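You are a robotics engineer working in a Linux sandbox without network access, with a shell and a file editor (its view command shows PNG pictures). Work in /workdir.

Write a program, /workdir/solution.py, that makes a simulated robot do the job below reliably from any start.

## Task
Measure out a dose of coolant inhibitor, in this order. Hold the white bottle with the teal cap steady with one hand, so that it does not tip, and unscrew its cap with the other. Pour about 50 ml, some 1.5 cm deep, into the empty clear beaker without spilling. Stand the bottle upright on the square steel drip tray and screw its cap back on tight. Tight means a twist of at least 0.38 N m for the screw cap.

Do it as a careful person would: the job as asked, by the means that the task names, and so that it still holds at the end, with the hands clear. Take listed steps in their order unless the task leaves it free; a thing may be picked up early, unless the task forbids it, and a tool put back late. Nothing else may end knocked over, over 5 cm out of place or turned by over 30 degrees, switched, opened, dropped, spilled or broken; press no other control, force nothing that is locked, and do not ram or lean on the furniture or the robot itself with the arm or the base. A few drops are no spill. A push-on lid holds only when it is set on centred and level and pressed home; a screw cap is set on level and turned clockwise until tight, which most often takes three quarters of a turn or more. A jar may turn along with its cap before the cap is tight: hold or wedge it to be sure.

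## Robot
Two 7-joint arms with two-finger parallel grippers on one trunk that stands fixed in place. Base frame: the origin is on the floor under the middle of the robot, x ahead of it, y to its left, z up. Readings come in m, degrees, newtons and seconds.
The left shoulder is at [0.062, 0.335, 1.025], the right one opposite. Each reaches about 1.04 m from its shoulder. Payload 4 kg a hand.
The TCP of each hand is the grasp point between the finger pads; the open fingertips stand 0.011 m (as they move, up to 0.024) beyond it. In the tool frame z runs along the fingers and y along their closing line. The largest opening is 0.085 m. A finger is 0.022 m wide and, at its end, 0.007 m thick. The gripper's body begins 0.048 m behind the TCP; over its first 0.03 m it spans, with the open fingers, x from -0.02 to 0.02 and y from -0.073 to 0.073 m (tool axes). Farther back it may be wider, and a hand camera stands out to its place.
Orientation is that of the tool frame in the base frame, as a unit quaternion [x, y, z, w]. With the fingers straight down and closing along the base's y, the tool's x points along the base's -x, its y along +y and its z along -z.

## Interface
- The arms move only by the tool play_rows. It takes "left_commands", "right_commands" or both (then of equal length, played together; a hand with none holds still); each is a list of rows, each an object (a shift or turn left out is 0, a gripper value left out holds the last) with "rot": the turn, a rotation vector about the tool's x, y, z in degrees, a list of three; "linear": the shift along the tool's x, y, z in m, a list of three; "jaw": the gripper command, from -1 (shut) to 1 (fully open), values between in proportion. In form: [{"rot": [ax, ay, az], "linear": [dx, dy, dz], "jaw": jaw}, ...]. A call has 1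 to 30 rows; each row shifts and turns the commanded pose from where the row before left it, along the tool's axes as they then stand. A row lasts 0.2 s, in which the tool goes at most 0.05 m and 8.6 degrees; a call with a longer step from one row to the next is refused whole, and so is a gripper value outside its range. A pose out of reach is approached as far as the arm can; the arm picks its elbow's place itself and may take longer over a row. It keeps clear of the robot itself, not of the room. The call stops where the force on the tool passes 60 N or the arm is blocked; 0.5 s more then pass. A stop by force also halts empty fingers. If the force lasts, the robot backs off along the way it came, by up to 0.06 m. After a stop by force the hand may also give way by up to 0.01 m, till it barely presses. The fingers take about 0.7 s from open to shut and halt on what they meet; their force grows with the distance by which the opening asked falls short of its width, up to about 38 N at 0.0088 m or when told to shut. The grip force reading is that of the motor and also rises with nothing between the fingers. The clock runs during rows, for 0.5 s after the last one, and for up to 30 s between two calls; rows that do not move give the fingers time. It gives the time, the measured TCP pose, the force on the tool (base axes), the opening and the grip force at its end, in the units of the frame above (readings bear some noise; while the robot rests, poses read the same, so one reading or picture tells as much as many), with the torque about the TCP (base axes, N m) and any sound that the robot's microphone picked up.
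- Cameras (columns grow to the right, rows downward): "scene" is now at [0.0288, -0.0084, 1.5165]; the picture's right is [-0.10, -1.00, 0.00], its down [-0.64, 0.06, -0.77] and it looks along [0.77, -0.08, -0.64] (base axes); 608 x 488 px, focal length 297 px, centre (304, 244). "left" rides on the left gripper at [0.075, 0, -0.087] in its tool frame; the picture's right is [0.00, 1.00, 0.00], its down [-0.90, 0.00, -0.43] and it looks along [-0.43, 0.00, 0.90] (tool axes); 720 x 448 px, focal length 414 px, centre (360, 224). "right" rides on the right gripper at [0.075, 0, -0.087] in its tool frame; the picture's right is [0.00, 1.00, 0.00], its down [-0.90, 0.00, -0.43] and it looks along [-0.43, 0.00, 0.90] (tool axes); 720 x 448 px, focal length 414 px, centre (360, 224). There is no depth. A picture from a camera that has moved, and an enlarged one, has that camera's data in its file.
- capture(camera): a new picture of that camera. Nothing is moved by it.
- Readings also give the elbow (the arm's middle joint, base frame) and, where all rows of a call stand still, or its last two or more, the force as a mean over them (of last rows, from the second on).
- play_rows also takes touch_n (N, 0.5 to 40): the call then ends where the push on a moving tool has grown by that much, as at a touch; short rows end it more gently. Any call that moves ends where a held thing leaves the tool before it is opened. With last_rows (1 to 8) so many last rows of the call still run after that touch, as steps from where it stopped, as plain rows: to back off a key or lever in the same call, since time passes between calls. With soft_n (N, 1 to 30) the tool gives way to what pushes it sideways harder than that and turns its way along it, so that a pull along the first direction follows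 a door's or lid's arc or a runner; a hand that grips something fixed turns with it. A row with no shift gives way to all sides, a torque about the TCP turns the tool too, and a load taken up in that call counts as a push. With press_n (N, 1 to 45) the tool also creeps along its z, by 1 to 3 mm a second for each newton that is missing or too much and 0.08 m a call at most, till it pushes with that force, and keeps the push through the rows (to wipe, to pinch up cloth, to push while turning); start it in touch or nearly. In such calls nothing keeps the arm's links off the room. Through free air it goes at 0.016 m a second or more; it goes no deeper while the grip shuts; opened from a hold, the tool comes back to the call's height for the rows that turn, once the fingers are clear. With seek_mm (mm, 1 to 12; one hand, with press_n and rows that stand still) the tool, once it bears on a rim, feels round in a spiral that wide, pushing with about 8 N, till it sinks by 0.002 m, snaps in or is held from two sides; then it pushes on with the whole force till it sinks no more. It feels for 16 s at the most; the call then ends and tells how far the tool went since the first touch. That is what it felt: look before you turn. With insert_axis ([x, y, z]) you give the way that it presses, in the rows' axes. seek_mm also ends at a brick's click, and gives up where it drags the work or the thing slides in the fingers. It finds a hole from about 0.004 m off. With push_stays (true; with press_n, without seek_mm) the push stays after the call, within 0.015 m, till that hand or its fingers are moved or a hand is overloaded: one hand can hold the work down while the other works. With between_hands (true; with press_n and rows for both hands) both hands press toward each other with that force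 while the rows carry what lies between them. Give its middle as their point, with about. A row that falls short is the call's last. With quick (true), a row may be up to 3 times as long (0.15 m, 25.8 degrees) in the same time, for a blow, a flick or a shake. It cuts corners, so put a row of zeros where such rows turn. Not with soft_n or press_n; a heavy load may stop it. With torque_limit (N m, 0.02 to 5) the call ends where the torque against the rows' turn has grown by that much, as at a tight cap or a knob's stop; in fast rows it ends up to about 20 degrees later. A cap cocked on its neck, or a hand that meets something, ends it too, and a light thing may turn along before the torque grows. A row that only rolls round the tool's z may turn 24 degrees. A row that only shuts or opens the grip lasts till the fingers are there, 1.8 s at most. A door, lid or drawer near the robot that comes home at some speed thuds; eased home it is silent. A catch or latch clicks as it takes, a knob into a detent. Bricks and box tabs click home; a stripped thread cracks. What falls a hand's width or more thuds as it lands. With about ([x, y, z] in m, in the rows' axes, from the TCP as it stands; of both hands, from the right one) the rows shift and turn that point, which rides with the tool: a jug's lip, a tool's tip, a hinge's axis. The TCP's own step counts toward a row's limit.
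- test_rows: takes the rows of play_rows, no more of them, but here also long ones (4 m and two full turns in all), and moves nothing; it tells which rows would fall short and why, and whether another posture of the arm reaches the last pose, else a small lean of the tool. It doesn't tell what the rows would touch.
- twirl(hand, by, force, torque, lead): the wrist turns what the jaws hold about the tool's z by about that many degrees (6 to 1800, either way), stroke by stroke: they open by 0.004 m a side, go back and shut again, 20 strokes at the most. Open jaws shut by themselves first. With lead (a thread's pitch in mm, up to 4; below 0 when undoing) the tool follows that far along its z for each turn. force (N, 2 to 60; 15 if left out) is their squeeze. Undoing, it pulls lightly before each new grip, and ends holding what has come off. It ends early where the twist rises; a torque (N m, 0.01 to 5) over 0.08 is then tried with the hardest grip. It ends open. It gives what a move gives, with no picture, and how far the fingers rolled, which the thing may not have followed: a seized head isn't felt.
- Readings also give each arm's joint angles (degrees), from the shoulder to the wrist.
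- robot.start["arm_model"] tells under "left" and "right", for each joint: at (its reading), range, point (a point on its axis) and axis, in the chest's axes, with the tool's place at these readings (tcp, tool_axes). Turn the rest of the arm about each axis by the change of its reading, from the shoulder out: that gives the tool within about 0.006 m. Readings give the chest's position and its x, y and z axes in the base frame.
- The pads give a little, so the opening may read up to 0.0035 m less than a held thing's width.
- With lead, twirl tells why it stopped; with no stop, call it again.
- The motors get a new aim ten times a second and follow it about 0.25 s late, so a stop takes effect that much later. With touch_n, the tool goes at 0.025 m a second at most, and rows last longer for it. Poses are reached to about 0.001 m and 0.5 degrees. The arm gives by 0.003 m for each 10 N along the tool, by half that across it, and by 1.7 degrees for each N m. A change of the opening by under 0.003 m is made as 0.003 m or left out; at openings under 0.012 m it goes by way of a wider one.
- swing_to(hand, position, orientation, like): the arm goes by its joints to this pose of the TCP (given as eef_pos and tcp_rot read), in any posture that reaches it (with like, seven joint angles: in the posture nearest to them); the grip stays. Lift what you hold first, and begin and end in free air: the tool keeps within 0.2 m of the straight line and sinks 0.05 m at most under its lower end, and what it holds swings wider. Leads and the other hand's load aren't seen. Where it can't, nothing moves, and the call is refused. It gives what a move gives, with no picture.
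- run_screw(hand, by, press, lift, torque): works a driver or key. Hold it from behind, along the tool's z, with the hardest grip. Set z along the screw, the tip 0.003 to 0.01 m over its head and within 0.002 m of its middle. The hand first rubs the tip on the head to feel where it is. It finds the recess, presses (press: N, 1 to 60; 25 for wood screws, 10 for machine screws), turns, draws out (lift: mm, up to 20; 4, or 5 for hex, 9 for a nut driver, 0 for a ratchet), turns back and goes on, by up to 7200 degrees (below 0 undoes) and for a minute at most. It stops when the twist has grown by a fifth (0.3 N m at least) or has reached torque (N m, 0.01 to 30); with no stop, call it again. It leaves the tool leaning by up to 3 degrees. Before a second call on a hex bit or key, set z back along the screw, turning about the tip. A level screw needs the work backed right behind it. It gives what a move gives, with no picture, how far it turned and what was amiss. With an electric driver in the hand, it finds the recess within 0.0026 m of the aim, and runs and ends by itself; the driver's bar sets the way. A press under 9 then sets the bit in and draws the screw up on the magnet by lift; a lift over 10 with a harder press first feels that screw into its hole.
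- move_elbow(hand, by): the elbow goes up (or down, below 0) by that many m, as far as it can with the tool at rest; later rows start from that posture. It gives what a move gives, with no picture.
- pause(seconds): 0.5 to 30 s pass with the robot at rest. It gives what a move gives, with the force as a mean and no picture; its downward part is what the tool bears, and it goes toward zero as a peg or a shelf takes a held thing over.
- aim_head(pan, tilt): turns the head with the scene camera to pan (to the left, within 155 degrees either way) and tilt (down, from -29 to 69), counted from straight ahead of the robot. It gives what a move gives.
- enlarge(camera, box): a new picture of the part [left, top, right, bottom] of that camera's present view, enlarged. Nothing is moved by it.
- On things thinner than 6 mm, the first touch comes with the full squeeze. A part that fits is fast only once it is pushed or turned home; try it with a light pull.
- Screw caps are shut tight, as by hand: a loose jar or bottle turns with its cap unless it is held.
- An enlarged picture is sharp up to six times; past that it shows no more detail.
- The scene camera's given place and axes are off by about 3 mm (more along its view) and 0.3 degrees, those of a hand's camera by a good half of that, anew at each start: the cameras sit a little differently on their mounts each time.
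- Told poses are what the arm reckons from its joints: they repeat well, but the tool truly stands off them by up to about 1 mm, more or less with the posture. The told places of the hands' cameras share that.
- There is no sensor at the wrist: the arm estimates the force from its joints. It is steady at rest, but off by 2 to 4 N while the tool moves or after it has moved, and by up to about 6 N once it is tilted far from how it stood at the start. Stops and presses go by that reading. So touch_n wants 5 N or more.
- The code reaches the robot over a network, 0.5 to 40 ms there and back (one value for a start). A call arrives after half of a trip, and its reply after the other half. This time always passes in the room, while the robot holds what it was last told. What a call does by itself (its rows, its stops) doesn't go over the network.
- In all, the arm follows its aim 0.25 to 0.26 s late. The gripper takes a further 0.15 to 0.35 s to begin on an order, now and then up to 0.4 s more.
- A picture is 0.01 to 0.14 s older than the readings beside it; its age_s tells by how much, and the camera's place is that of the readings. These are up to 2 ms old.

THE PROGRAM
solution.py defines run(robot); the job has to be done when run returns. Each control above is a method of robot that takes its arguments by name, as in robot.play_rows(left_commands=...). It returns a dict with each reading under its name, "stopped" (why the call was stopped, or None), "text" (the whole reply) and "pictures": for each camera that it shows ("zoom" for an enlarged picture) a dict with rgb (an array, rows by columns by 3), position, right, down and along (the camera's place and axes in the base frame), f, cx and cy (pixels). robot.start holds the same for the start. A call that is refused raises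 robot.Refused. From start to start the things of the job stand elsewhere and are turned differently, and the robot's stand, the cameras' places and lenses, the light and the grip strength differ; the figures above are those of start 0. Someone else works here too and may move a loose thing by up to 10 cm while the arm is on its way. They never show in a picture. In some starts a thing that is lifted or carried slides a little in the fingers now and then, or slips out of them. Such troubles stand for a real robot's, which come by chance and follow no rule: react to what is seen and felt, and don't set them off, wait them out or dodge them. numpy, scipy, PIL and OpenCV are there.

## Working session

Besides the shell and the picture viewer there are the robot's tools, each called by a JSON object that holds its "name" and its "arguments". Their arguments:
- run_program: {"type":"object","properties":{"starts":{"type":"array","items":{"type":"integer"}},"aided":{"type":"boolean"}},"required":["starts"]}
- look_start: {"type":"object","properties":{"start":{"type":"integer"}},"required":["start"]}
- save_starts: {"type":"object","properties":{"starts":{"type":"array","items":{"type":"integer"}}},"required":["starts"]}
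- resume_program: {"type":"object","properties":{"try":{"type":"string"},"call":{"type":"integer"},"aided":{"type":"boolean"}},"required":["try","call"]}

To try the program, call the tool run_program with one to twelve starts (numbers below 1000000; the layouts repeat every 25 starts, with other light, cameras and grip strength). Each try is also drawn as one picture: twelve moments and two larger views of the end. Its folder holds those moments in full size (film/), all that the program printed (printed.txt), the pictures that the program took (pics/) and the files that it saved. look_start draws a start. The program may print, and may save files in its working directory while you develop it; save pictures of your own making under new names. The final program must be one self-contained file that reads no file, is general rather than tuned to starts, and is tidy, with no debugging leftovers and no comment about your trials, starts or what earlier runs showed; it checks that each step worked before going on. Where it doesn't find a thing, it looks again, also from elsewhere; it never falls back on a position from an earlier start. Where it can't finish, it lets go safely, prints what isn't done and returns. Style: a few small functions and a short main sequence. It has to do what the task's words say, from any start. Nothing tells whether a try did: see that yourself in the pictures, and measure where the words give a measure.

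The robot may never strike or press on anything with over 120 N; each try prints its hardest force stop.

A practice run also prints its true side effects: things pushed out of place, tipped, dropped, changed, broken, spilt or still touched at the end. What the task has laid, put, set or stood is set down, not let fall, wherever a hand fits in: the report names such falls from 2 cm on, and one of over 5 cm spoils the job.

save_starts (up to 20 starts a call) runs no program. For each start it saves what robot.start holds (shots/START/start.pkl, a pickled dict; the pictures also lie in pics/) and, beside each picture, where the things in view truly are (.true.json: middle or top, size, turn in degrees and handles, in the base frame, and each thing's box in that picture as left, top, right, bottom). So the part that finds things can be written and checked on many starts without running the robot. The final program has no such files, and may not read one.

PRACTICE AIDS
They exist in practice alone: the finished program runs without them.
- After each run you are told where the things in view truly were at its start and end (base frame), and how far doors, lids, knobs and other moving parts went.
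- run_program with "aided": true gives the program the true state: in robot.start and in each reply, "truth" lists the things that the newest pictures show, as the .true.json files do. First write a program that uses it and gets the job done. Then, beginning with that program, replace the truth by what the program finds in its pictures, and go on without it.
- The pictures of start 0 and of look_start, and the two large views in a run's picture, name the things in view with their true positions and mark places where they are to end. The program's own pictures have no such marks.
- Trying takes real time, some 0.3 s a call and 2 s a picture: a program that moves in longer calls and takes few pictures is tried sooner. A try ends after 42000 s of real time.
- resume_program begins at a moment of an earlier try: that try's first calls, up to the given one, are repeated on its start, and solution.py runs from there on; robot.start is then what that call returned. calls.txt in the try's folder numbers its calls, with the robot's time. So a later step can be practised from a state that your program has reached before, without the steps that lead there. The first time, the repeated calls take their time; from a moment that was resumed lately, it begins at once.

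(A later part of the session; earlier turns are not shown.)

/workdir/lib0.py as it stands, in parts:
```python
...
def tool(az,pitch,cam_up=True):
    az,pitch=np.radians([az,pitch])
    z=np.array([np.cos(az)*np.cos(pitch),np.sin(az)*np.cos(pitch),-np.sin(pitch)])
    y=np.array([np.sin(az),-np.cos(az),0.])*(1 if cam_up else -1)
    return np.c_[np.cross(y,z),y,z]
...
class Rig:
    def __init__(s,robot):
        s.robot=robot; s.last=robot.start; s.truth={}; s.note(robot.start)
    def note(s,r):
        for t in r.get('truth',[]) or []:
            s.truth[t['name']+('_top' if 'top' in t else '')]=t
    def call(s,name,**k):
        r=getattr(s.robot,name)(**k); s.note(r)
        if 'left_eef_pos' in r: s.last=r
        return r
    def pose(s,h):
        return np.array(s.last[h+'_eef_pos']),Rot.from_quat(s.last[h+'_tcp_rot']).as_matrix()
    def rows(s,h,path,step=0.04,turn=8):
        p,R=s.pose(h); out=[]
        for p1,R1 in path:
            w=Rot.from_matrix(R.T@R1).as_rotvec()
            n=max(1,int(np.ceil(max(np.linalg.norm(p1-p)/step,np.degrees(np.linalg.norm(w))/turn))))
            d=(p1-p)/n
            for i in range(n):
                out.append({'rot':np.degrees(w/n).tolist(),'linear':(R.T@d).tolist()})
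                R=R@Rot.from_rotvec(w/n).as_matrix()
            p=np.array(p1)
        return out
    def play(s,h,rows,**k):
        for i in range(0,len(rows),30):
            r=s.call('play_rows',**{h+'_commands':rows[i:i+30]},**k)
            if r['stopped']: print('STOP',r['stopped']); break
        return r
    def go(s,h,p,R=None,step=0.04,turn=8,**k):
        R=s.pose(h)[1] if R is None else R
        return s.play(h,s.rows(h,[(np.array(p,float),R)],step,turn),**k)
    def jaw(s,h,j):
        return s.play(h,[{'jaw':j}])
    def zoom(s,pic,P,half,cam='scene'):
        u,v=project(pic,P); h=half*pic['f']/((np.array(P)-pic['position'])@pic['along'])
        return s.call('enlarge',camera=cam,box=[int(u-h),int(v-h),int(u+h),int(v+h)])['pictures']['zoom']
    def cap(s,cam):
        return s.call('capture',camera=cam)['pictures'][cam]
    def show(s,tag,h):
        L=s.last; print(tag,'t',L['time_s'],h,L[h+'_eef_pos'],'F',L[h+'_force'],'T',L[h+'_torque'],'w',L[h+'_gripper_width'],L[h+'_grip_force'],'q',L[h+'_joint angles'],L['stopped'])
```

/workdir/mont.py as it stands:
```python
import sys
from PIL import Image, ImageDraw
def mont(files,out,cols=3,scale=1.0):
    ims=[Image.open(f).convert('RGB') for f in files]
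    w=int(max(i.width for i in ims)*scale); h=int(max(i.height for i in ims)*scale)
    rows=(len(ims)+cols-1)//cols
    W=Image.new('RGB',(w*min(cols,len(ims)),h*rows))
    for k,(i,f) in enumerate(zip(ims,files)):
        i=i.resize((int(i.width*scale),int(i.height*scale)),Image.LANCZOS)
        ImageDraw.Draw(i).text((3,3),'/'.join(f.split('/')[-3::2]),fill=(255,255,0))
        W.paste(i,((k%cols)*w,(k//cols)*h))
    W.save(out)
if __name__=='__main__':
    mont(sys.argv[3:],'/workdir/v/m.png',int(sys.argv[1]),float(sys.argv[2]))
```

```bash
cd /workdir/runs/004_start0; grep -av "^{" printed.txt | grep -a " t " | head -17 | cut -c1-220; grep -a "touch\|sound" printed.txt | cut -c1-200; ls pics | grep png | tr '\n' ' '; cd pics; python3 /workdir/mont.py 3 0.8 $(ls *_right.png | tail -1) $(ls *_left.png | sed -n '2p;4p') $(ls *zoom.png | sed -n '1p;3p;4p')
```

```text
L t 5.4 left [0.4501, 0.4499, 1.2003] F [-0.4, 1.6, 1.3] T [-0.33, -0.16, -0.15] w 0.0852 0.2 q [35.7, -8.0, 61.9, 89.1, -14.9, 74.3, 48.8] None
R t 14.2 right [0.6016, -0.2156, 1.0912] F [0.5, -1.5, -1.0] T [0.21, -0.22, 0.15] w 0.0852 0.2 q [-33.4, 30.3, -63.0, 137.5, -21.2, -61.9, 35.4] None
pre t 16.7 right [0.601, -0.2143, 0.9405] F [3.0, -2.5, -2.2] T [0.24, -0.34, 0.43] w 0.0852 0.0 q [-16.9, 61.6, -44.3, 142.5, -4.8, -96.4, 37.0] None
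at t 18.6 right [0.7186, -0.1952, 0.9194] F [0.2, -0.3, -2.2] T [0.18, -0.41, -0.01] w 0.0852 0.1 q [-17.0, 63.4, -42.9, 120.4, -2.6, -75.4, 38.3] None
grip t 20.4 right [0.7187, -0.1955, 0.9197] F [0.3, -0.6, -2.3] T [0.19, -0.61, -0.01] w 0.0653 37.1 q [-17.1, 63.3, -42.9, 120.4, -2.5, -75.3, 38.2] None
lift t 21.7 right [0.7175, -0.1948, 0.9502] F [0.4, -0.5, -4.5] T [0.19, -0.41, 0.04] w 0.0653 37.8 q [-17.7, 58.5, -44.5, 121.1, -5.6, -72.2, 38.0] None
carry t 24.2 right [0.6818, -0.0, 0.9496] F [0.5, 1.7, -2.1] T [0.23, -0.17, -0.08] w 0.0653 37.8 q [-8.8, 61.7, -48.4, 114.1, 5.5, -57.3, 40.0] None
down t 26.5 right [0.6803, 0.0004, 0.9197] F [1.1, -0.3, -1.5] T [0.35, -0.32, 0.1] w 0.0653 37.5 q [-8.0, 65.8, -46.3, 113.8, 9.2, -60.5, 39.9] stopped in row 8 (right hand): the force on the tool changed by as much as 
above t 29.8 left [0.6784, 0.0037, 1.1315] F [-0.8, -1.7, -0.1] T [0.18, -0.15, -0.07] w 0.0852 0.2 q [33.9, 41.1, 40.5, 43.5, -49.5, 83.3, 52.2] None
atcap t 31.4 left [0.6782, 0.0031, 1.0328] F [-0.8, -0.6, 0.5] T [0.09, -0.08, -0.03] w 0.0852 0.1 q [37.4, 41.9, 39.0, 61.7, -51.6, 68.6, 62.9] None
grip t 33.7 left [0.6776, 0.0029, 1.0328] F [-1.0, 0.3, -0.3] T [-0.1, -0.11, 0.12] w 0.0467 35.0 q [37.5, 41.7, 38.9, 61.9, -51.6, 68.5, 63.0] None
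turn t 34.8 left [0.6768, 0.0026, 1.0327] F [-1.1, -2.8, 3.2] T [0.54, 0.19, -0.66] w 0.0467 35.3 q [41.8, 40.3, 41.9, 65.9, -50.2, 63.5, 54.6] None
    t 34.8 right [0.6799, 0.0003, 0.9198] F [1.1, 0.0, -1.1] T [0.36, -0.47, 0.53] w 0.0653 37.8 q [-8.8, 65.9, -46.4, 113.6, 10.9, -59.0, 39.4] None
turn t 36.0 left [0.6769, 0.0024, 1.0329] F [-0.9, -3.9, 2.7] T [-0.02, 0.2, -0.36] w 0.0467 35.5 q [48.6, 40.2, 48.5, 68.9, -49.0, 59.3, 42.1] None
    t 36.0 right [0.6802, 0.0006, 0.9198] F [1.4, 1.0, -0.6] T [0.35, -0.28, 0.37] w 0.0653 37.3 q [-8.3, 65.7, -46.3, 113.7, 9.8, -59.6, 39.6] None
turn t 36.9 left [0.6765, 0.0021, 1.0327] F [-1.7, -1.3, 6.5] T [-0.43, 0.56, -0.06] w 0.0467 35.2 q [53.9, 40.9, 53.2, 70.3, -46.5, 56.5, 30.1] None
    t 36.9 right [0.6805, 0.0007, 0.9197] F [2.0, 1.3, -2.4] T [0.46, -0.63, 0.34] w 0.0653 37.6 q [-8.0, 65.8, -46.3, 113.7, 9.4, -60.2, 39.8] None
000_left.png 000_right.png 000_scene.png 006_right.png 009_right.png 012_right.png 017_right.png 018_scene.png 020_left.png 021_zoom.png 023_left.png 024_zoom.png 027_left.png 028_zoom.png 030_left.png 032_left.png 034_left.png 036_left.png 039_left.png 041_left.png 043_left.png 045_left.png 046_zoom.png 
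```

View /workdir/v/m.png

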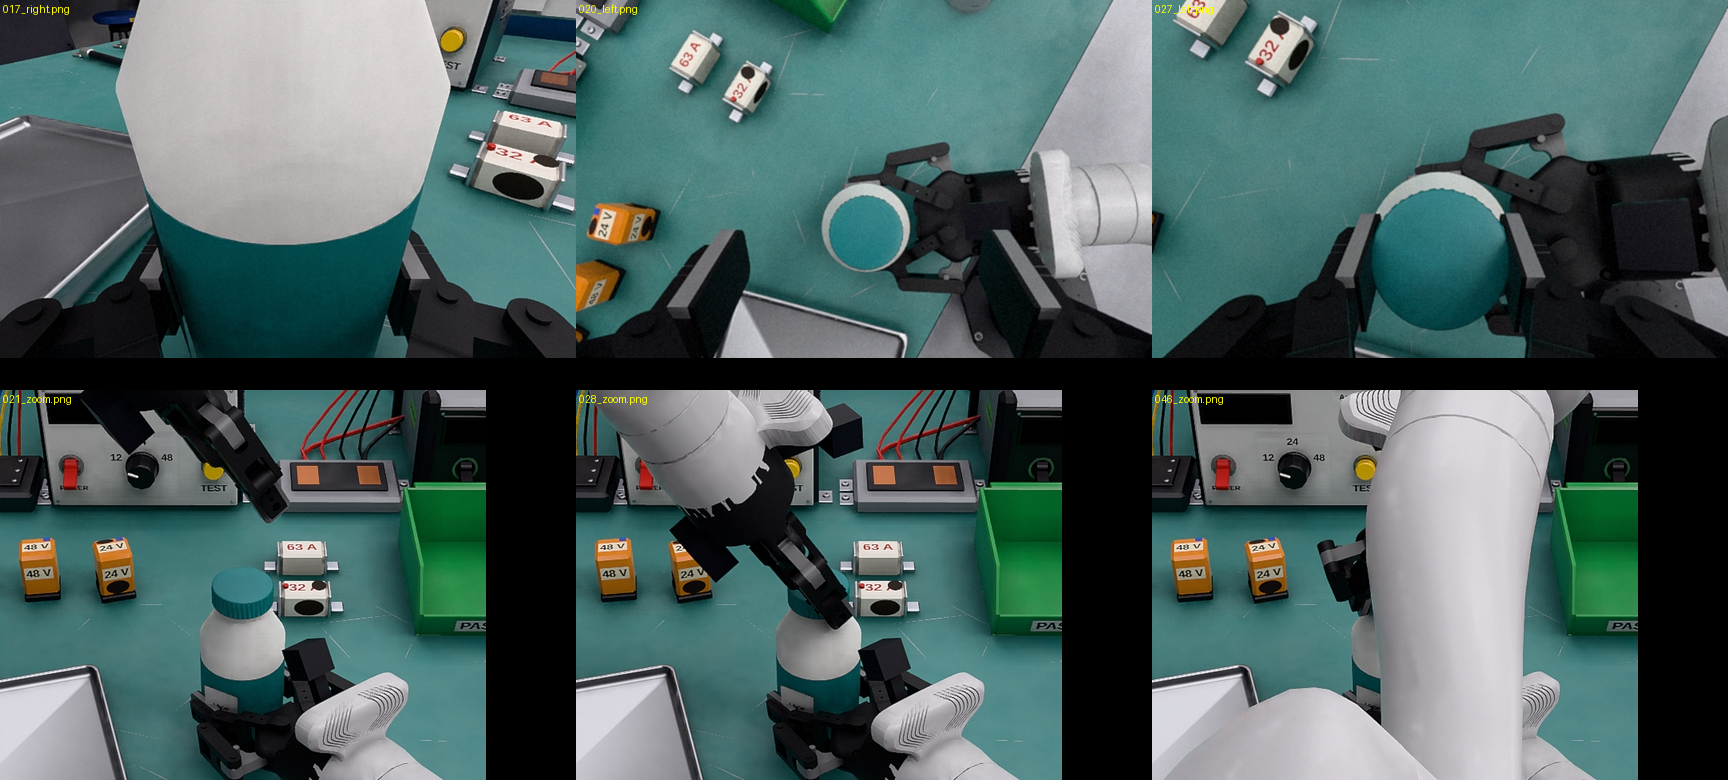

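```bash
cd /workdir; cat >> lib0.py <<'E'
import builtins
_LOG=open('log.txt','w')
def print(*a):
    builtins.print(*a,file=_LOG,flush=True)
E
cat > e3.py <<'E'
def st(g,tag):
    L=g.last; g.cap('left'); t=g.truth['screw cap']; b=g.truth['inhibitor bottle']
    print(tag,L['time_s'],L['left_eef_pos'],'F',L['left_force'],'Tz',L['left_torque'][2],L['right_torque'][2],'w',L['left_gripper_width'],'cap',t['centre'],t['yaw'],t['tilt'],'b',b['yaw'],b['tilt'],L['stopped'],[(k,L[k]) for k in L if 'sound' in k or 'heard' in k or 'reach' in k])
def run(robot):
    g=Rig(robot)
    c=np.array([0.6802,0.0003,1.026])
    for s in range(4):
        g.jaw('left',0.6); st(g,'open')
        RL=tool(-70,60); g.go('left',c-0.008*RL[:,2],RL); 
        g.jaw('left',-1); st(g,'shut')
        az=-70
        for i in range(3):
            az+=30; RL=tool(az,60); c[2]+=0.004/12
            g.go('left',c-0.008*RL[:,2],RL,turn=6); st(g,'turn')
        p,R=g.pose('left')
        r=g.go('left',p+[0,0,0.006],R,step=0.002,touch_n=10); st(g,'pull')
        if not r['stopped']: break
        g.go('left',p,R)
    g.go('left',p+[0,0,0.05],R,step=0.01); st(g,'up')
    RL=tool(-70,60); c[2]+=0.05
    g.go('left',c-0.008*RL[:,2],RL); st(g,'back')
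    pic=g.cap('scene'); g.zoom(pic,c-[0,0,0.04],0.1)
    g.go('left',c-0.008*RL[:,2]-0.045*np.array([RL[0,2],RL[1,2],0])*2,RL); st(g,'aside')
    g.zoom(pic,c-[0,0,0.04],0.1)
E
cat lib0.py e3.py > solution.py
```

```text
(no output)
```

{"name": "resume_program", "arguments": {"try": "runs/004_start0", "call": 40, "aided": true}}

```text
start 0: the program ran to its end; ended at 62 s after 22 calls; force stops 0; side effects: inhibitor bottle is still touched; inhibitor bottle/cap is still touched; picture: runs/005_start0/film.png
truly, at the start (base frame, m): inhibitor bottle middle [0.718, -0.195, 0.945], turned -144.0 degrees; clean beaker middle [0.711, -0.304, 0.908], turned -146.0 degrees; drip tray top [0.646, 0.204, 0.867], turned 15.0 degrees; screw cap middle [0.718, -0.195, 1.025], turned -144.0 degrees; drip tray middle [0.646, 0.204, 0.869], turned 15.0 degrees
truly, at the end (base frame, m): inhibitor bottle middle [0.671, 0.019, 0.989], turned -117.0 degrees; clean beaker middle [0.712, -0.304, 0.908], turned -146.0 degrees; drip tray top [0.646, 0.204, 0.867], turned 15.0 degrees; screw cap middle [0.667, 0.029, 1.07], turned -41.0 degrees; drip tray middle [0.646, 0.204, 0.869], turned 15.0 degrees; fuse middle [0.87, -0.062, 0.876], turned -90.0 degrees; relay middle [0.9, 0.13, 0.887], turned -74.0 degrees; fuse middle [0.94, -0.062, 0.874], turned -90.0 degrees; relay middle [0.9, 0.205, 0.887], turned -82.0 degrees; relay middle [0.9, 0.28, 0.887], turned -90.0 degrees; picking bin middle [0.91, -0.242, 0.895], turned -90.0 degrees; relay tester test button middle [1.042, 0.032, 0.92], slid to -0.0 (shut 0.0, open 0.004); relay tester volts dial middle [1.037, 0.11, 0.92], turned to 0.0 degrees (shut 0.0, open 140.0)
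truly, parts that move: relay tester test button slides from 0 (shut) to 4 (open) mm: -0 at the start, -0 to -0 on the way, -0 at the end; relay tester volts dial turns from 0 (shut) to 140 (open) degrees: 0 at the start, 0 to 0 on the way, 0 at the end; relay tester power switch turns from 0 (shut) to 50 (open) degrees: -0 at the start, -0 to -0 on the way, -0 at the end; fuse tester power switch turns from 0 (shut) to 50 (open) degrees: -0 at the start, -0 to -0 on the way, -0 at the end
```

```bash
cd /workdir/runs/005_start0; ls; cut -c1-330 log.txt
```

```text
calls.txt
film
film.png
log.txt
pics
printed.txt
solution.py
open 43.6 [0.6762, -0.0014, 1.0335] F [-0.5, 0.0, 1.3] Tz 0.07 -0.08 w 0.0683 cap [0.68, 0.0, 1.026] -39.0 0 b -119.0 0 None []
shut 48.3 [0.6778, 0.0053, 1.0252] F [-2.1, -1.7, 3.7] Tz 0.11 0.1 w 0.0464 cap [0.68, 0.0, 1.026] -39.0 0 b -119.0 0 None []
turn 49.8 [0.6766, 0.0031, 1.0273] F [-3.6, 1.5, -3.8] Tz -0.36 0.26 w 0.0461 cap [0.682, -0.001, 1.027] -11.0 1 b -118.0 1 None []
turn 51.5 [0.6754, 0.0, 1.0311] F [-4.1, -0.1, -5.3] Tz 0.12 -0.14 w 0.0461 cap [0.682, -0.001, 1.031] 20.0 0 b -119.0 0 None []
turn 53.1 [0.6755, -0.0023, 1.0331] F [-4.4, 1.4, -8.1] Tz -0.25 0.25 w 0.0461 cap [0.682, 0.0, 1.033] 49.0 0 b -119.0 0 None []
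pull 54.4 [0.6758, -0.0024, 1.0358] F [-1.4, 0.0, -11.9] Tz -0.12 0.08 w 0.0461 cap [0.682, 0.0, 1.036] 49.0 0 b -119.0 0 None []
STOP stopped in row 5 (left hand): the arm was blocked; the commanded pose is now the measured one
up 56.5 [0.6784, -0.0046, 1.0427] F [-0.3, -0.2, -5.6] Tz 0.09 -0.19 w 0.0461 cap [0.685, -0.002, 1.043] 49.0 2 b -119.0 2 stopped in row 5 (left hand): the arm was blocked; the commanded pose is now the measured one []
STOP stopped in row 12 (left hand): the arm was blocked; the commanded pose is now the measured one
back 59.9 [0.6827, 0.0036, 1.0524] F [-1.1, 0.2, -3.3] Tz 0.08 0.17 w 0.0461 cap [0.685, -0.003, 1.052] -41.0 1 b -120.0 1 stopped in row 12 (left hand): the arm was blocked; the commanded pose is now the measured one []
aside 61.6 [0.665, 0.0364, 1.07] F [11.2, -15.6, -17.0] Tz 0.1 -0.12 w 0.0461 cap [0.667, 0.029, 1.07] -41.0 7 b -117.0 8 None []
```

```bash
cd /workdir; python3 - <<'E'
s=open('lib0.py').read()
s=s.replace("s.note(robot.start)\n","s.note(robot.start); s.cmd={h:s.pose(h) for h in ('left','right')}\n",1)
s=s.replace("        if 'left_eef_pos' in r: s.last=r\n","        if 'left_eef_pos' in r: s.last=r\n        if name in('swing_to','twirl'): s.cmd[k['hand']]=s.pose(k['hand'])\n")
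s=s.replace("p,R=s.pose(h); out=[]","p,R=s.cmd[h]; out=[]")
s=s.replace("        return out\n","        s.cmd[h]=(p,R)\n        return out\n")
s=s.replace("if r['stopped']: print('STOP',r['stopped']); break","if r['stopped']: print('STOP',r['stopped']); s.cmd[h]=s.pose(h); break")
s=s.replace("R=s.pose(h)[1] if R is None","R=s.cmd[h][1] if R is None")
open('lib0.py','w').write(s)
E
cat > e3.py <<'E'
def st(g,tag):
    L=g.last; g.cap('left'); t=g.truth['screw cap']; b=g.truth['inhibitor bottle']
    print(tag,L['time_s'],'dL',np.round((np.array(L['left_eef_pos'])-g.cmd['left'][0])*1e3,1),'dR',np.round((np.array(L['right_eef_pos'])-g.cmd['right'][0])*1e3,1),'F',L['left_force'],L['right_force'],'Tz',L['left_torque'][2],L['right_torque'][2],'w',L['left_gripper_width'],'cap',t['centre'],t['yaw'],t['tilt'],'b',b['centre'][2],b['yaw'],b['tilt'],[(k,L[k]) for k in L if 'sound' in k or 'heard' in k or 'reach' in k])
def run(robot):
    g=Rig(robot)
    c=np.array([0.6802,0.0003,1.026])
    for s in range(6):
        RL=tool(-70,60); g.go('left',c-0.008*RL[:,2],RL); 
        g.jaw('left',-1); st(g,'shut')
        az=-70
        for i in range(3):
            az+=30; RL=tool(az,60); c[2]+=0.003/12
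            g.play('left',g.rows('left',[(c-0.008*tool(a,60)[:,2],tool(a,60)) for a in np.linspace(az-30,az,5)[1:]])); st(g,'turn')
        g.jaw('left',0.6); st(g,'open')
E
cat lib0.py e3.py > solution.py; cd runs/005_start0; python3 /workdir/mont.py 2 0.8 $(ls pics/*zoom.png | tail -1) film/11*; cat ../004_start0/calls.txt | sed -n 18,24p
```

```text
18 31.4 s play_rows
19 31.4 s capture
20 31.4 s enlarge
21 33.7 s play_rows
22 33.7 s capture
23 33.7 s enlarge
24 34.8 s play_rows
```

View /workdir/v/m.png

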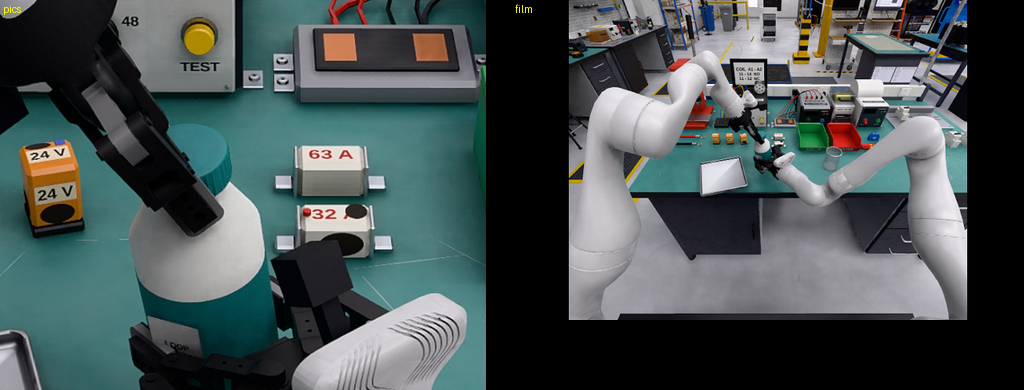

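{"name": "resume_program", "arguments": {"try": "runs/004_start0", "call": 20, "aided": true}}

```text
start 0: the program ran to its end; ended at 90 s after 66 calls; force stops 0; side effects: inhibitor bottle is still touched; picture: runs/006_start0/film.png
truly, at the start (base frame, m): inhibitor bottle middle [0.718, -0.195, 0.945], turned -144.0 degrees; clean beaker middle [0.711, -0.304, 0.908], turned -146.0 degrees; drip tray top [0.646, 0.204, 0.867], turned 15.0 degrees; screw cap middle [0.718, -0.195, 1.025], turned -144.0 degrees; drip tray middle [0.646, 0.204, 0.869], turned 15.0 degrees
truly, at the end (base frame, m): inhibitor bottle middle [0.68, -0.001, 0.945], turned -119.0 degrees; clean beaker middle [0.712, -0.304, 0.908], turned -146.0 degrees; drip tray top [0.646, 0.204, 0.867], turned 15.0 degrees; screw cap middle [0.68, 0.0, 1.028], turned 72.0 degrees; fuse middle [0.87, -0.062, 0.876], turned -90.0 degrees; drip tray middle [0.646, 0.204, 0.869], turned 15.0 degrees; relay middle [0.9, 0.13, 0.887], turned -74.0 degrees; fuse middle [0.94, -0.062, 0.874], turned -90.0 degrees; relay middle [0.9, 0.205, 0.887], turned -82.0 degrees; picking bin middle [0.91, -0.242, 0.895], turned -90.0 degrees; relay middle [0.9, 0.28, 0.887], turned -90.0 degrees; relay tester test button middle [1.042, 0.032, 0.92], slid to -0.0 (shut 0.0, open 0.004); relay tester volts dial middle [1.037, 0.11, 0.92], turned to 0.0 degrees (shut 0.0, open 140.0); relay tester power switch middle [1.034, 0.188, 0.912], turned to -0.0 degrees (shut 0.0, open 50.0); fuse tester power switch middle [1.034, -0.245, 0.91], turned to -0.0 degrees (shut 0.0, open 50.0)
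truly, parts that move: relay tester test button slides from 0 (shut) to 4 (open) mm: -0 at the start, -0 to -0 on the way, -0 at the end; relay tester power switch turns from 0 (shut) to 50 (open) degrees: -0 at the start, -0 to -0 on the way, -0 at the end; fuse tester power switch turns from 0 (shut) to 50 (open) degrees: -0 at the start, -0 to -0 on the way, -0 at the end; relay tester volts dial turns from 0 (shut) to 140 (open) degrees: 0 at the start, 0 to 0 on the way, 0 at the end
```

```bash
cd /workdir/runs/; cut -c1-330 $(ls -d * | tail -1)/log.txt
```

```text
shut 34.2 dL [-0.4  0.   0.1] dR [ 0.2 -0.1  0. ] F [-2.0, 1.0, 0.8] [2.5, 0.0, -1.9] Tz 0.05 0.09 w 0.0464 cap [0.68, 0.0, 1.025] -119.0 0 b 0.945 -119.0 0 []
turn 35.5 dL [-0.1  0.1  0.5] dR [0.8 0.3 0.3] F [-2.6, -0.8, 0.3] [4.3, 1.3, 0.1] Tz -0.13 0.02 w 0.0464 cap [0.681, 0.0, 1.026] -89.0 0 b 0.945 -119.0 0 []
turn 36.9 dL [-0.9 -0.1  0.4] dR [0.5 0.3 0.3] F [-0.9, 1.2, 0.8] [3.6, 0.8, 1.1] Tz -0.12 0.12 w 0.0464 cap [0.68, 0.0, 1.026] -59.0 0 b 0.945 -119.0 0 []
turn 38.2 dL [-1.  -0.2  0.6] dR [-0.2  0.4  0.4] F [-2.0, -0.9, 1.7] [1.5, 1.8, 1.5] Tz 0.02 0.15 w 0.0464 cap [0.68, 0.0, 1.026] -29.0 0 b 0.945 -119.0 0 []
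open 39.5 dL [-1.  -0.3 -0.6] dR [ 0.2 -0.4  0.2] F [-0.5, -0.7, -0.2] [1.1, 0.3, 0.1] Tz 0.21 -0.03 w 0.068 cap [0.68, -0.001, 1.026] -29.0 0 b 0.945 -119.0 0 []
shut 44.3 dL [-0.7  0.6  0.5] dR [ 0.2 -0.3  0.2] F [-0.6, 0.8, 3.0] [0.9, -0.2, -0.1] Tz 0.01 -0.04 w 0.0467 cap [0.68, -0.001, 1.026] -29.0 0 b 0.945 -119.0 0 []
turn 45.6 dL [-0.   0.3  0.7] dR [ 0.9 -0.4  0.2] F [-2.6, -1.0, 1.2] [3.8, -1.5, 0.5] Tz 0.1 0.36 w 0.0467 cap [0.681, 0.0, 1.027] 1.0 0 b 0.945 -119.0 0 []
turn 46.9 dL [-1.  -0.1  0.8] dR [0.7 0.1 0.1] F [-2.9, 0.2, 3.3] [2.4, -1.0, 0.3] Tz -0.09 0.26 w 0.0467 cap [0.681, 0.0, 1.027] 31.0 0 b 0.945 -119.0 0 []
turn 48.3 dL [-1.1  0.1  1. ] dR [0.2 0.5 0.2] F [-3.5, -1.2, 2.3] [1.4, 1.1, 0.1] Tz -0.19 0.14 w 0.0467 cap [0.68, 0.001, 1.028] 61.0 1 b 0.945 -119.0 1 []
open 49.6 dL [-0.4  0.6 -0.3] dR [ 0.  -0.3  0.2] F [-1.0, -1.1, -0.4] [-0.5, 0.4, -0.2] Tz 0.08 0.01 w 0.0683 cap [0.68, 0.0, 1.027] 61.0 0 b 0.945 -119.0 0 []
shut 54.6 dL [-0.6  0.7  0.4] dR [ 0.1 -0.4  0.3] F [-0.6, -1.1, 2.1] [-0.3, 0.2, -0.8] Tz 0.05 -0.01 w 0.0464 cap [0.68, -0.001, 1.027] 61.0 0 b 0.945 -119.0 0 []
turn 56.0 dL [-0.3  0.7  0.8] dR [ 0.6 -0.2  0.5] F [-3.1, -1.1, 1.6] [0.6, 0.3, 0.2] Tz 0.08 -0.2 w 0.0464 cap [0.681, 0.0, 1.028] 91.0 0 b 0.945 -119.0 0 []
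turn 57.3 dL [-1.   0.4  0.8] dR [0.7 0.1 0.4] F [-1.6, -1.2, 2.8] [0.7, 1.2, -1.1] Tz -0.1 -0.07 w 0.0464 cap [0.681, 0.0, 1.028] 121.0 0 b 0.945 -119.0 0 []
turn 58.6 dL [-0.7  0.6  1.1] dR [0.5 0.7 0.4] F [-3.6, -0.4, 1.5] [1.3, 2.2, 0.8] Tz -0.1 -0.11 w 0.0464 cap [0.681, 0.001, 1.029] 151.0 1 b 0.945 -119.0 1 []
open 59.8 dL [-0.6  0.7 -0.6] dR [0.  0.  0.3] F [-1.1, 0.7, -1.0] [-0.4, 1.3, 0.8] Tz -0.18 -0.09 w 0.068 cap [0.68, 0.0, 1.028] 153.0 0 b 0.945 -119.0 0 []
shut 64.5 dL [-0.5  1.1  0.4] dR [ 0.1 -0.4  0.3] F [-0.4, -0.9, 1.4] [-0.4, 0.0, 0.5] Tz 0.15 -0.13 w 0.0467 cap [0.68, 0.0, 1.029] 152.0 0 b 0.945 -119.0 0 []
turn 65.9 dL [-0.   0.6 -0. ] dR [ 0.6 -0.3  0.3] F [-3.1, -1.3, 1.8] [1.4, -0.1, 0.7] Tz 0.11 0.01 w 0.0467 cap [0.681, 0.0, 1.029] -178.0 0 b 0.945 -119.0 1 []
turn 67.2 dL [-0.6  0.5  0.6] dR [0.5 0.  0.4] F [-2.7, -1.7, 0.7] [3.2, -0.1, 0.8] Tz -0.03 0.09 w 0.0467 cap [0.681, 0.001, 1.029] -148.0 0 b 0.945 -119.0 1 []
turn 68.5 dL [-1.1 -0.1 -0.2] dR [0.4 0.4 0.3] F [-1.7, -3.7, 2.3] [3.3, 1.8, 0.6] Tz 0.15 -0.02 w 0.0467 cap [0.681, 0.001, 1.029] -118.0 0 b 0.945 -119.0 1 []
open 69.7 dL [-0.7  1.2 -0.1] dR [ 0.  -0.1  0.1] F [-1.5, -1.2, 1.2] [1.0, 1.4, 0.3] Tz 0.1 -0.1 w 0.0683 cap [0.68, 0.0, 1.028] -114.0 0 b 0.945 -119.0 0 []
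shut 74.4 dL [-0.5  1.6  0.3] dR [ 0.2 -0.5  0.4] F [0.6, -2.5, 1.7] [0.1, 0.6, -0.5] Tz -0.12 -0.13 w 0.0464 cap [0.68, 0.0, 1.029] -115.0 0 b 0.945 -119.0 0 []
turn 75.8 dL [-0.7  0.8  0.6] dR [ 0.5 -0.3  0.4] F [-1.9, -0.9, 0.8] [0.7, 1.6, -1.2] Tz -0.08 -0.27 w 0.0464 cap [0.681, 0.0, 1.029] -85.0 0 b 0.945 -119.0 0 []
turn 77.1 dL [-0.5  0.3  0.8] dR [ 0.5 -0.1  0.5] F [-1.9, -2.6, 0.2] [3.0, 1.7, -0.5] Tz 0.07 -0.05 w 0.0464 cap [0.681, 0.0, 1.03] -55.0 0 b 0.945 -119.0 1 []
turn 78.5 dL [-1.1  0.2 -0.2] dR [0.3 0.2 0.6] F [-1.0, -1.9, 1.4] [1.9, 1.9, 0.7] Tz 0.08 -0.05 w 0.0464 cap [0.681, 0.001, 1.029] -25.0 0 b 0.945 -119.0 1 []
open 79.6 dL [-0.   1.3  0. ] dR [ 0.  -0.3  0.4] F [-0.9, -1.4, 0.6] [0.7, 0.9, -0.6] Tz 0.09 -0.15 w 0.0683 cap [0.68, 0.0, 1.028] -21.0 0 b 0.945 -119.0 0 []
shut 84.3 dL [-0.3  1.8  0.2] dR [ 0.  -0.3  0.4] F [-0.8, -2.4, 2.2] [0.4, 0.6, -1.2] Tz 0.0 -0.13 w 0.0464 cap [0.68, 0.0, 1.029] -22.0 1 b 0.945 -119.0 0 []
turn 85.7 dL [-0.8  1.3  0.3] dR [0.3 0.  0.4] F [-2.3, -0.5, 1.0] [1.7, 1.5, -0.8] Tz -0.03 -0.13 w 0.0464 cap [0.681, 0.0, 1.029] 9.0 0 b 0.945 -119.0 1 []
turn 87.2 dL [-0.6  0.8  0.9] dR [0.6 0.2 0.2] F [-3.7, -1.9, 1.3] [1.3, 2.1, 0.6] Tz 0.04 -0.17 w 0.0464 cap [0.682, 0.001, 1.03] 39.0 1 b 0.945 -119.0 1 []
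turn 88.6 dL [-1.   0.5  0.3] dR [0.4 0.5 0.2] F [-4.0, -2.1, 0.3] [2.0, 2.3, 0.0] Tz 0.02 -0.11 w 0.0464 cap [0.681, 0.002, 1.029] 69.0 1 b 0.945 -119.0 1 []
open 89.7 dL [-0.1  1.6 -0.2] dR [-0.1 -0.2  0.3] F [-1.6, 1.8, 1.5] [0.4, 0.7, -0.4] Tz -0.04 -0.06 w 0.0683 cap [0.68, 0.0, 1.028] 72.0 0 b 0.945 -119.0 0 []
```

```bash
cd /workdir; python3 - <<'E'
s=open('e3.py').read()
open('st.py','w').write(s[:s.index('def run')])
E
cat > e4.py <<'E'
def run(robot):
    g=Rig(robot)
    c=np.array([0.6802,0.0003,1.025])
    for s in range(3):
        RL=tool(-80,60); g.go('left',c-0.008*RL[:,2],RL); 
        g.jaw('left',-1); st(g,'shut')
        az=-80; P=[]
        for i in range(15):
            az+=7.5; RL=tool(az,60); c[2]+=0.004/48; P.append((c-0.008*RL[:,2],RL))
        g.play('left',g.rows('left',P)); st(g,'turn')
        p,R=g.cmd['left']
        for k in range(1,5):
            g.go('left',p+[0,0,0.0015*k],R); st(g,'pull')
        if s==2: break
        g.go('left',p,R); st(g,'back')
        g.jaw('left',0.6); st(g,'open')
    g.go('left',p+[0,0,0.04],R,step=0.01); st(g,'up')
    c[2]+=0.04; RL=tool(-60,60)
    g.go('left',c-0.008*RL[:,2],RL); st(g,'back')
    pic=g.cap('scene'); g.zoom(pic,c-[0,0,0.04],0.1)
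    g.go('left',c-0.008*RL[:,2]-0.06*np.array([0.5,-0.866,0]),RL); st(g,'aside')
    g.zoom(pic,c-[0,0,0.04],0.1)
    g.go('left',[0.55,0.3,1.15],RL); st(g,'away')
    g.zoom(pic,c-[0,0,0.08],0.13)
E
cat lib0.py st.py e4.py > solution.py
```

```text
(no output)
```

{"name": "resume_program", "arguments": {"try": "runs/004_start0", "call": 20, "aided": true}}

```text
start 0: the program ran to its end; ended at 77 s after 59 calls; force stops 0; side effects: inhibitor bottle is still touched; inhibitor bottle/cap is still touched; picture: runs/007_start0/film.png
truly, at the start (base frame, m): inhibitor bottle middle [0.718, -0.195, 0.945], turned -144.0 degrees; clean beaker middle [0.711, -0.304, 0.908], turned -146.0 degrees; drip tray top [0.646, 0.204, 0.867], turned 15.0 degrees; screw cap middle [0.718, -0.195, 1.025], turned -144.0 degrees; drip tray middle [0.646, 0.204, 0.869], turned 15.0 degrees
truly, at the end (base frame, m): inhibitor bottle middle [0.68, 0.0, 0.945], turned -119.0 degrees; clean beaker middle [0.712, -0.304, 0.908], turned -146.0 degrees; drip tray top [0.646, 0.204, 0.867], turned 15.0 degrees; screw cap middle [0.553, 0.297, 1.142], turned 126.0 degrees; fuse middle [0.87, -0.062, 0.876], turned -90.0 degrees; drip tray middle [0.646, 0.204, 0.869], turned 15.0 degrees; relay middle [0.9, 0.13, 0.887], turned -74.0 degrees; fuse middle [0.94, -0.062, 0.874], turned -90.0 degrees; relay middle [0.9, 0.205, 0.887], turned -82.0 degrees; picking bin middle [0.91, -0.242, 0.895], turned -90.0 degrees; relay middle [0.9, 0.28, 0.887], turned -90.0 degrees; relay tester test button middle [1.042, 0.032, 0.92], slid to -0.0 (shut 0.0, open 0.004); relay tester volts dial middle [1.037, 0.11, 0.92], turned to 0.0 degrees (shut 0.0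, open 140.0); relay tester power switch middle [1.034, 0.188, 0.912], turned to -0.0 degrees (shut 0.0, open 50.0)
truly, parts that move: relay tester test button slides from 0 (shut) to 4 (open) mm: -0 at the start, -0 to -0 on the way, -0 at the end; relay tester power switch turns from 0 (shut) to 50 (open) degrees: -0 at the start, -0 to -0 on the way, -0 at the end; fuse tester power switch turns from 0 (shut) to 50 (open) degrees: -0 at the start, -0 to -0 on the way, -0 at the end; relay tester volts dial turns from 0 (shut) to 140 (open) degrees: 0 at the start, 0 to 0 on the way, 0 at the end
```

```bash
cd /workdir/runs/; cd $(ls -d * | tail -1); cut -c1-330 log.txt; cd pics; python3 /workdir/mont.py 3 0.8 $(ls *_left.png | tail -3) $(ls *zoom.png | tail -3)
```

```text
shut 34.4 dL [-0.5  0.1 -0.2] dR [ 0.2 -0.1  0. ] F [-2.2, -0.8, 0.2] [2.1, 0.2, -1.3] Tz 0.22 0.02 w 0.0467 cap [0.68, 0.0, 1.025] -119.0 0 b 0.945 -119.0 0 []
turn 37.9 dL [-0.7 -0.5  0.1] dR [0.5 0.  0.3] F [-0.7, -2.6, -3.0] [2.6, 0.6, 0.9] Tz 0.0 0.14 w 0.0467 cap [0.68, 0.0, 1.027] -7.0 0 b 0.945 -119.0 0 []
pull 38.7 dL [-0.7 -0.2 -0.9] dR [0.4 0.5 1.1] F [-3.3, 0.2, -3.6] [3.1, 1.4, 3.3] Tz -0.02 0.15 w 0.0467 cap [0.68, 0.001, 1.027] -7.0 0 b 0.946 -119.0 0 []
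pull 39.4 dL [-0.5  0.2 -1.7] dR [0.5 0.6 1.9] F [-0.8, 0.1, -5.1] [2.7, 1.7, 3.5] Tz -0.05 0.12 w 0.0467 cap [0.68, 0.001, 1.028] -7.0 1 b 0.947 -119.0 1 []
pull 40.1 dL [ 0.1  0.  -1.9] dR [0.9 0.6 3. ] F [-2.6, -0.4, -5.8] [2.9, 1.6, 4.4] Tz -0.2 0.01 w 0.0467 cap [0.681, 0.001, 1.03] -7.0 1 b 0.948 -119.0 1 []
pull 40.9 dL [-0.1  0.  -2.1] dR [0.9 0.5 4.1] F [-2.7, 0.2, -7.7] [3.1, 1.4, 6.2] Tz -0.26 0.03 w 0.0467 cap [0.681, 0.001, 1.031] -7.0 1 b 0.949 -119.0 0 []
back 41.6 dL [-0.2 -0.1  0.8] dR [0.6 0.4 1.2] F [-2.3, -2.2, -4.2] [2.8, 1.7, 2.9] Tz 0.03 0.04 w 0.0467 cap [0.681, 0.001, 1.027] -7.0 1 b 0.946 -119.0 1 []
open 43.2 dL [-0.1  0.   1.2] dR [ 0.2 -0.3  0.2] F [0.2, -0.7, 0.7] [1.7, 0.4, 1.1] Tz -0.01 0.16 w 0.0683 cap [0.68, 0.0, 1.027] -7.0 0 b 0.945 -119.0 0 []
shut 48.7 dL [-0.   0.5  0.9] dR [ 0.3 -0.3  0.2] F [0.1, -1.8, 2.1] [1.7, 0.5, -0.4] Tz -0.01 0.15 w 0.0464 cap [0.68, 0.0, 1.027] -7.0 0 b 0.945 -119.0 0 []
turn 52.2 dL [-0.5 -0.5  0.9] dR [0.7 0.  0.4] F [-3.7, -2.1, 0.3] [2.9, 2.2, 0.8] Tz 0.07 -0.04 w 0.0464 cap [0.68, 0.0, 1.028] 106.0 0 b 0.945 -119.0 0 []
pull 53.0 dL [-0.1  0.4 -0.2] dR [0.8 0.5 0.9] F [-0.9, -1.5, -1.6] [1.7, 1.2, 1.1] Tz -0.01 0.08 w 0.0464 cap [0.681, 0.001, 1.028] 106.0 1 b 0.946 -119.0 1 []
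pull 53.7 dL [-0.3  0.4 -0.8] dR [0.8 0.3 1.8] F [-0.8, -0.9, -3.6] [1.9, 1.8, 0.9] Tz -0.09 0.01 w 0.0464 cap [0.68, 0.001, 1.029] 106.0 1 b 0.947 -119.0 1 []
pull 54.4 dL [-0.1  0.2 -1.3] dR [1.1 0.4 2.5] F [-0.7, -2.7, -6.1] [3.2, 1.6, 3.1] Tz 0.02 -0.01 w 0.0464 cap [0.681, 0.001, 1.03] 106.0 1 b 0.947 -119.0 1 []
pull 55.2 dL [ 0.3  0.1 -1.5] dR [1.4 0.5 3.8] F [-2.6, -0.4, -6.2] [4.2, 2.9, 4.5] Tz 0.06 -0.09 w 0.0464 cap [0.681, 0.001, 1.032] 106.0 1 b 0.949 -119.0 1 []
back 55.9 dL [-0.2  0.1  1.5] dR [0.7 0.4 0.7] F [-2.1, -2.6, -5.4] [2.0, 2.5, 2.9] Tz 0.14 -0.11 w 0.0464 cap [0.681, 0.001, 1.028] 106.0 1 b 0.946 -119.0 1 []
open 57.5 dL [-0.3  0.1  1.7] dR [ 0.1 -0.2  0.3] F [-0.6, 0.8, 2.4] [0.3, 0.8, 1.2] Tz -0.07 -0.2 w 0.0683 cap [0.68, 0.0, 1.028] 106.0 0 b 0.945 -119.0 0 []
shut 63.0 dL [-0.2  0.2  1.8] dR [ 0.2 -0.2  0.3] F [0.6, 0.6, 2.1] [0.0, 0.8, 0.1] Tz -0.04 -0.36 w 0.0464 cap [0.68, 0.0, 1.028] 106.0 0 b 0.945 -119.0 0 []
turn 66.5 dL [0.4 0.2 2. ] dR [0.2 0.1 0.5] F [-2.3, -1.0, 1.3] [1.7, 3.6, 0.0] Tz -0.01 -0.28 w 0.0464 cap [0.681, 0.001, 1.03] -141.0 1 b 0.945 -119.0 1 []
pull 67.2 dL [0.2 0.7 2.2] dR [0.  0.  0.4] F [-0.5, 0.2, 1.2] [2.0, 3.5, -0.1] Tz -0.13 -0.17 w 0.0464 cap [0.681, 0.001, 1.031] -141.0 1 b 0.945 -119.0 1 []
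pull 68.0 dL [0.3 0.5 2.5] dR [0.  0.  0.4] F [0.3, 1.5, 0.3] [1.2, 2.8, -0.5] Tz -0.21 -0.15 w 0.0464 cap [0.681, 0.001, 1.033] -141.0 1 b 0.945 -119.0 1 []
pull 68.7 dL [0.3 0.4 2. ] dR [ 0.  -0.1  0.4] F [0.2, -0.2, 1.3] [1.1, 2.9, -0.7] Tz -0.12 -0.17 w 0.0464 cap [0.681, 0.001, 1.034] -141.0 1 b 0.945 -119.0 1 []
pull 69.4 dL [0.4 0.6 2.9] dR [ 0.  -0.1  0.3] F [-2.0, -1.0, 1.2] [1.1, 2.9, -0.9] Tz -0.05 -0.17 w 0.0464 cap [0.681, 0.001, 1.036] -141.0 1 b 0.945 -119.0 1 []
up 70.8 dL [0.6 0.6 2.1] dR [ 0.  -0.1  0.4] F [0.5, -0.6, 0.0] [1.1, 2.8, -0.9] Tz 0.14 -0.17 w 0.0464 cap [0.681, 0.001, 1.07] -141.0 1 b 0.945 -119.0 1 []
back 73.7 dL [0.1 0.7 2.5] dR [-0.1 -0.2  0.4] F [-1.3, -1.5, 0.3] [0.8, 2.3, -0.7] Tz 0.08 -0.14 w 0.0464 cap [0.681, 0.0, 1.07] 126.0 0 b 0.945 -119.0 1 []
aside 74.7 dL [-0.5  0.7  2.1] dR [ 0.1 -0.1  0.3] F [-0.9, 0.3, 0.8] [1.1, 2.5, -0.9] Tz 0.08 -0.19 w 0.0464 cap [0.65, 0.052, 1.07] 126.0 0 b 0.945 -119.0 1 []
away 77.4 dL [0.8 0.8 0.5] dR [-0.1 -0.1  0.4] F [-0.9, -0.9, 2.6] [0.7, 2.6, -0.7] Tz -0.07 -0.19 w 0.0464 cap [0.553, 0.297, 1.142] 126.0 0 b 0.945 -119.0 1 []
```

View /workdir/v/m.png

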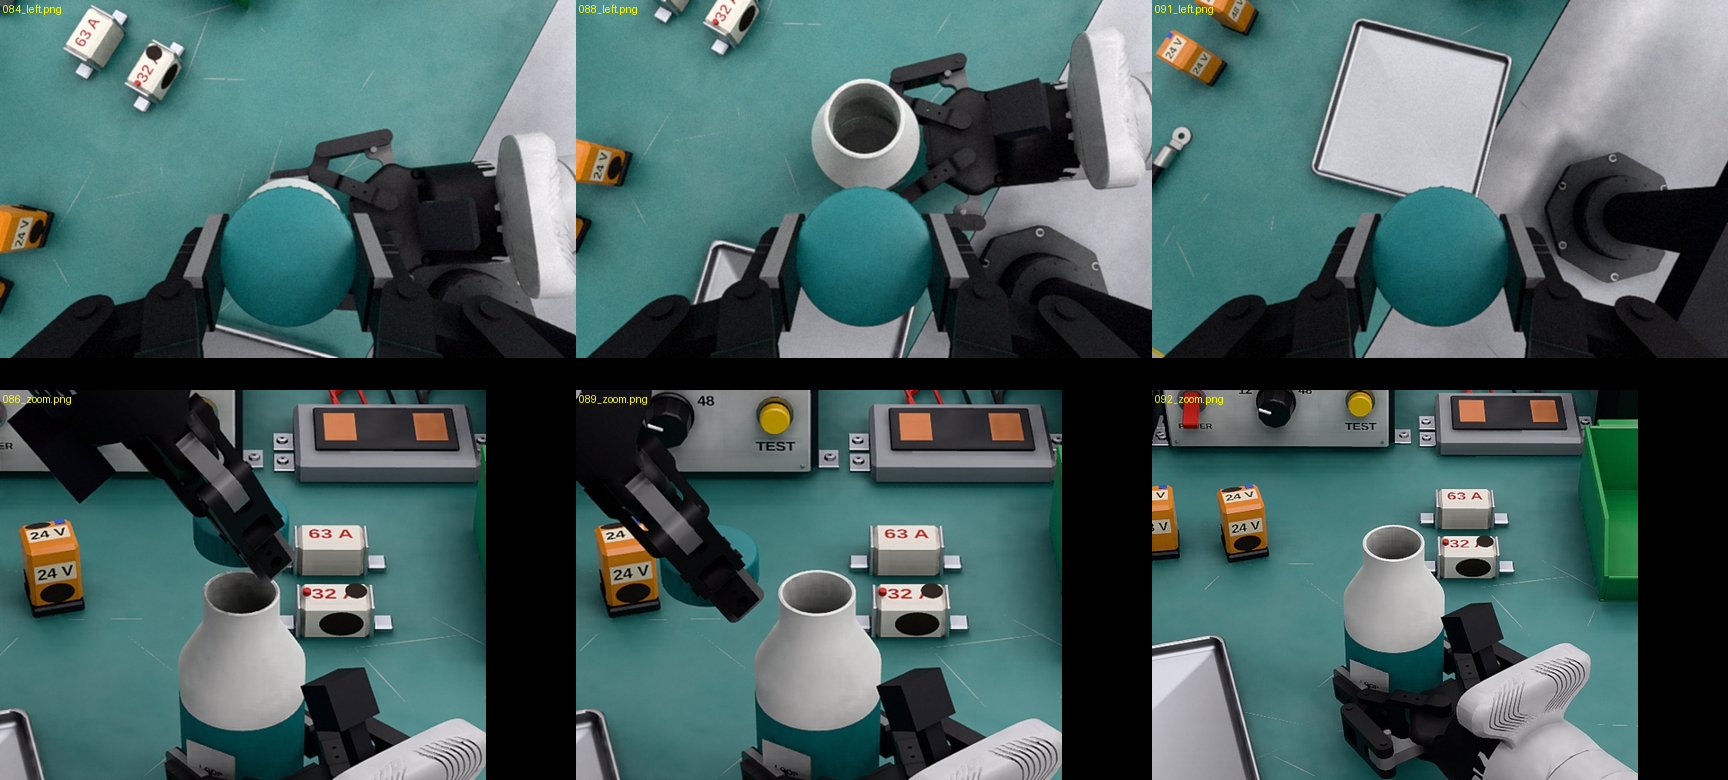

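```bash
cd /workdir; cat > e5.py <<'E'
def pour_pose(k,az,th):
    a=np.array([np.cos(np.radians(az)),np.sin(np.radians(az)),0]); l=np.array([-a[1],a[0],0])
    Q=Rot.from_rotvec(-a*np.radians(th)).as_matrix()
    t=np.radians(th)
    z=0.955+0.012+max(0.045*np.cos(t),0.0)+0.08*max(0,np.cos(t)-0.55)
    lip=np.array([k[0],k[1],z])-0.01*l
    return lip-Q@(0.02*l+[0,0,0.11]),Q@tool(az,10)
def run(robot):
    g=Rig(robot)
    k=np.array([0.712,-0.304,0.9])
    p,R=g.pose('right')
    g.go('right',p+[0,0,0.13],R,step=0.02)
    az=0
    p1,R1=pour_pose(k,az,0)
    g.go('right',[p1[0],p1[1]-0.05,p[2]+0.13],R1,step=0.025,turn=4); g.show('over','right')
    g.call('aim_head',pan=-20,tilt=42)
    pic=g.cap('scene')
    g.play('right',g.rows('right',[pour_pose(k,az,t) for t in range(20,41,5)],step=0.015,turn=4)); g.show('40','right')
    g.cap('scene')
    for th in range(43,92,3):
        g.play('right',g.rows('right',[pour_pose(k,az,th)],turn=1.5)); 
        r=g.call('pause',seconds=1.0); g.show(th,'right'); print([(k_,r[k_]) for k_ in r if not k_.startswith(('left','right','chest','head','text','truth','pict','time','stop'))])
        g.zoom(pic,k+[0,0,0.02],0.11)
    g.cap('right'); g.cap('scene'); print(g.truth)
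E
cat lib0.py st.py e5.py > solution.py
```

```text
(no output)
```

{"name": "resume_program", "arguments": {"try": "runs/007_start0", "call": 79, "aided": true}}

```text
start 0: the program ran to its end; ended at 132 s after 59 calls; force stops 0; side effects: empty beaker tipped; inhibitor bottle tipped; spilled 97 ml or g; empty beaker was pushed out of place; inhibitor bottle is still touched; inhibitor bottle/cap is still touched; picture: runs/008_start0/film.png
truly, at the start (base frame, m): inhibitor bottle middle [0.718, -0.195, 0.945], turned -144.0 degrees; clean beaker middle [0.711, -0.304, 0.908], turned -146.0 degrees; drip tray top [0.646, 0.204, 0.867], turned 15.0 degrees; screw cap middle [0.718, -0.195, 1.025], turned -144.0 degrees; drip tray middle [0.646, 0.204, 0.869], turned 15.0 degrees
truly, at the end (base frame, m): inhibitor bottle middle [0.711, -0.399, 0.989], turned 179.0 degrees; clean beaker middle [0.761, -0.278, 0.894], turned 158.0 degrees; drip tray top [0.646, 0.204, 0.867], turned 15.0 degrees; screw cap middle [0.553, 0.296, 1.143], turned 126.0 degrees; insulated screwdriver middle [0.85, -0.601, 0.874], turned -90.0 degrees; picking bin middle [0.91, -0.412, 0.895], turned -90.0 degrees; picking bin middle [0.91, -0.242, 0.895], turned -90.0 degrees; terminal block middle [0.93, -0.6, 0.882], turned -90.0 degrees; drip tray middle [0.646, 0.204, 0.869], turned 15.0 degrees; marker printer power switch middle [1.034, -0.582, 0.91], turned to -0.0 degrees (shut 0.0, open 50.0); fuse middle [0.87, -0.062, 0.876], turned -90.0 degrees; cable gland middle [0.93, -0.77, 0.878], turned -90.0 degrees; relay middle [0.9, 0.28, 0.887], turned -90.0 degrees; fuse middle [0.94, -0.062, 0.874], turned -90.0 degrees; relay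 middle [0.9, 0.205, 0.887], turned -82.0 degrees
truly, parts that move: relay tester test button slides from 0 (shut) to 4 (open) mm: -0 at the start, -0 to -0 on the way, -0 at the end; relay tester volts dial turns from 0 (shut) to 140 (open) degrees: 0 at the start, 0 to 0 on the way, 0 at the end; relay tester power switch turns from 0 (shut) to 50 (open) degrees: -0 at the start, -0 to -0 on the way, -0 at the end; marker printer power switch turns from 0 (shut) to 50 (open) degrees: -0 at the start, -0 to -0 on the way, -0 at the end; marker printer print button slides from 0 (shut) to 4 (open) mm: -0 at the start, -0 to -0 on the way, -0 at the end
```

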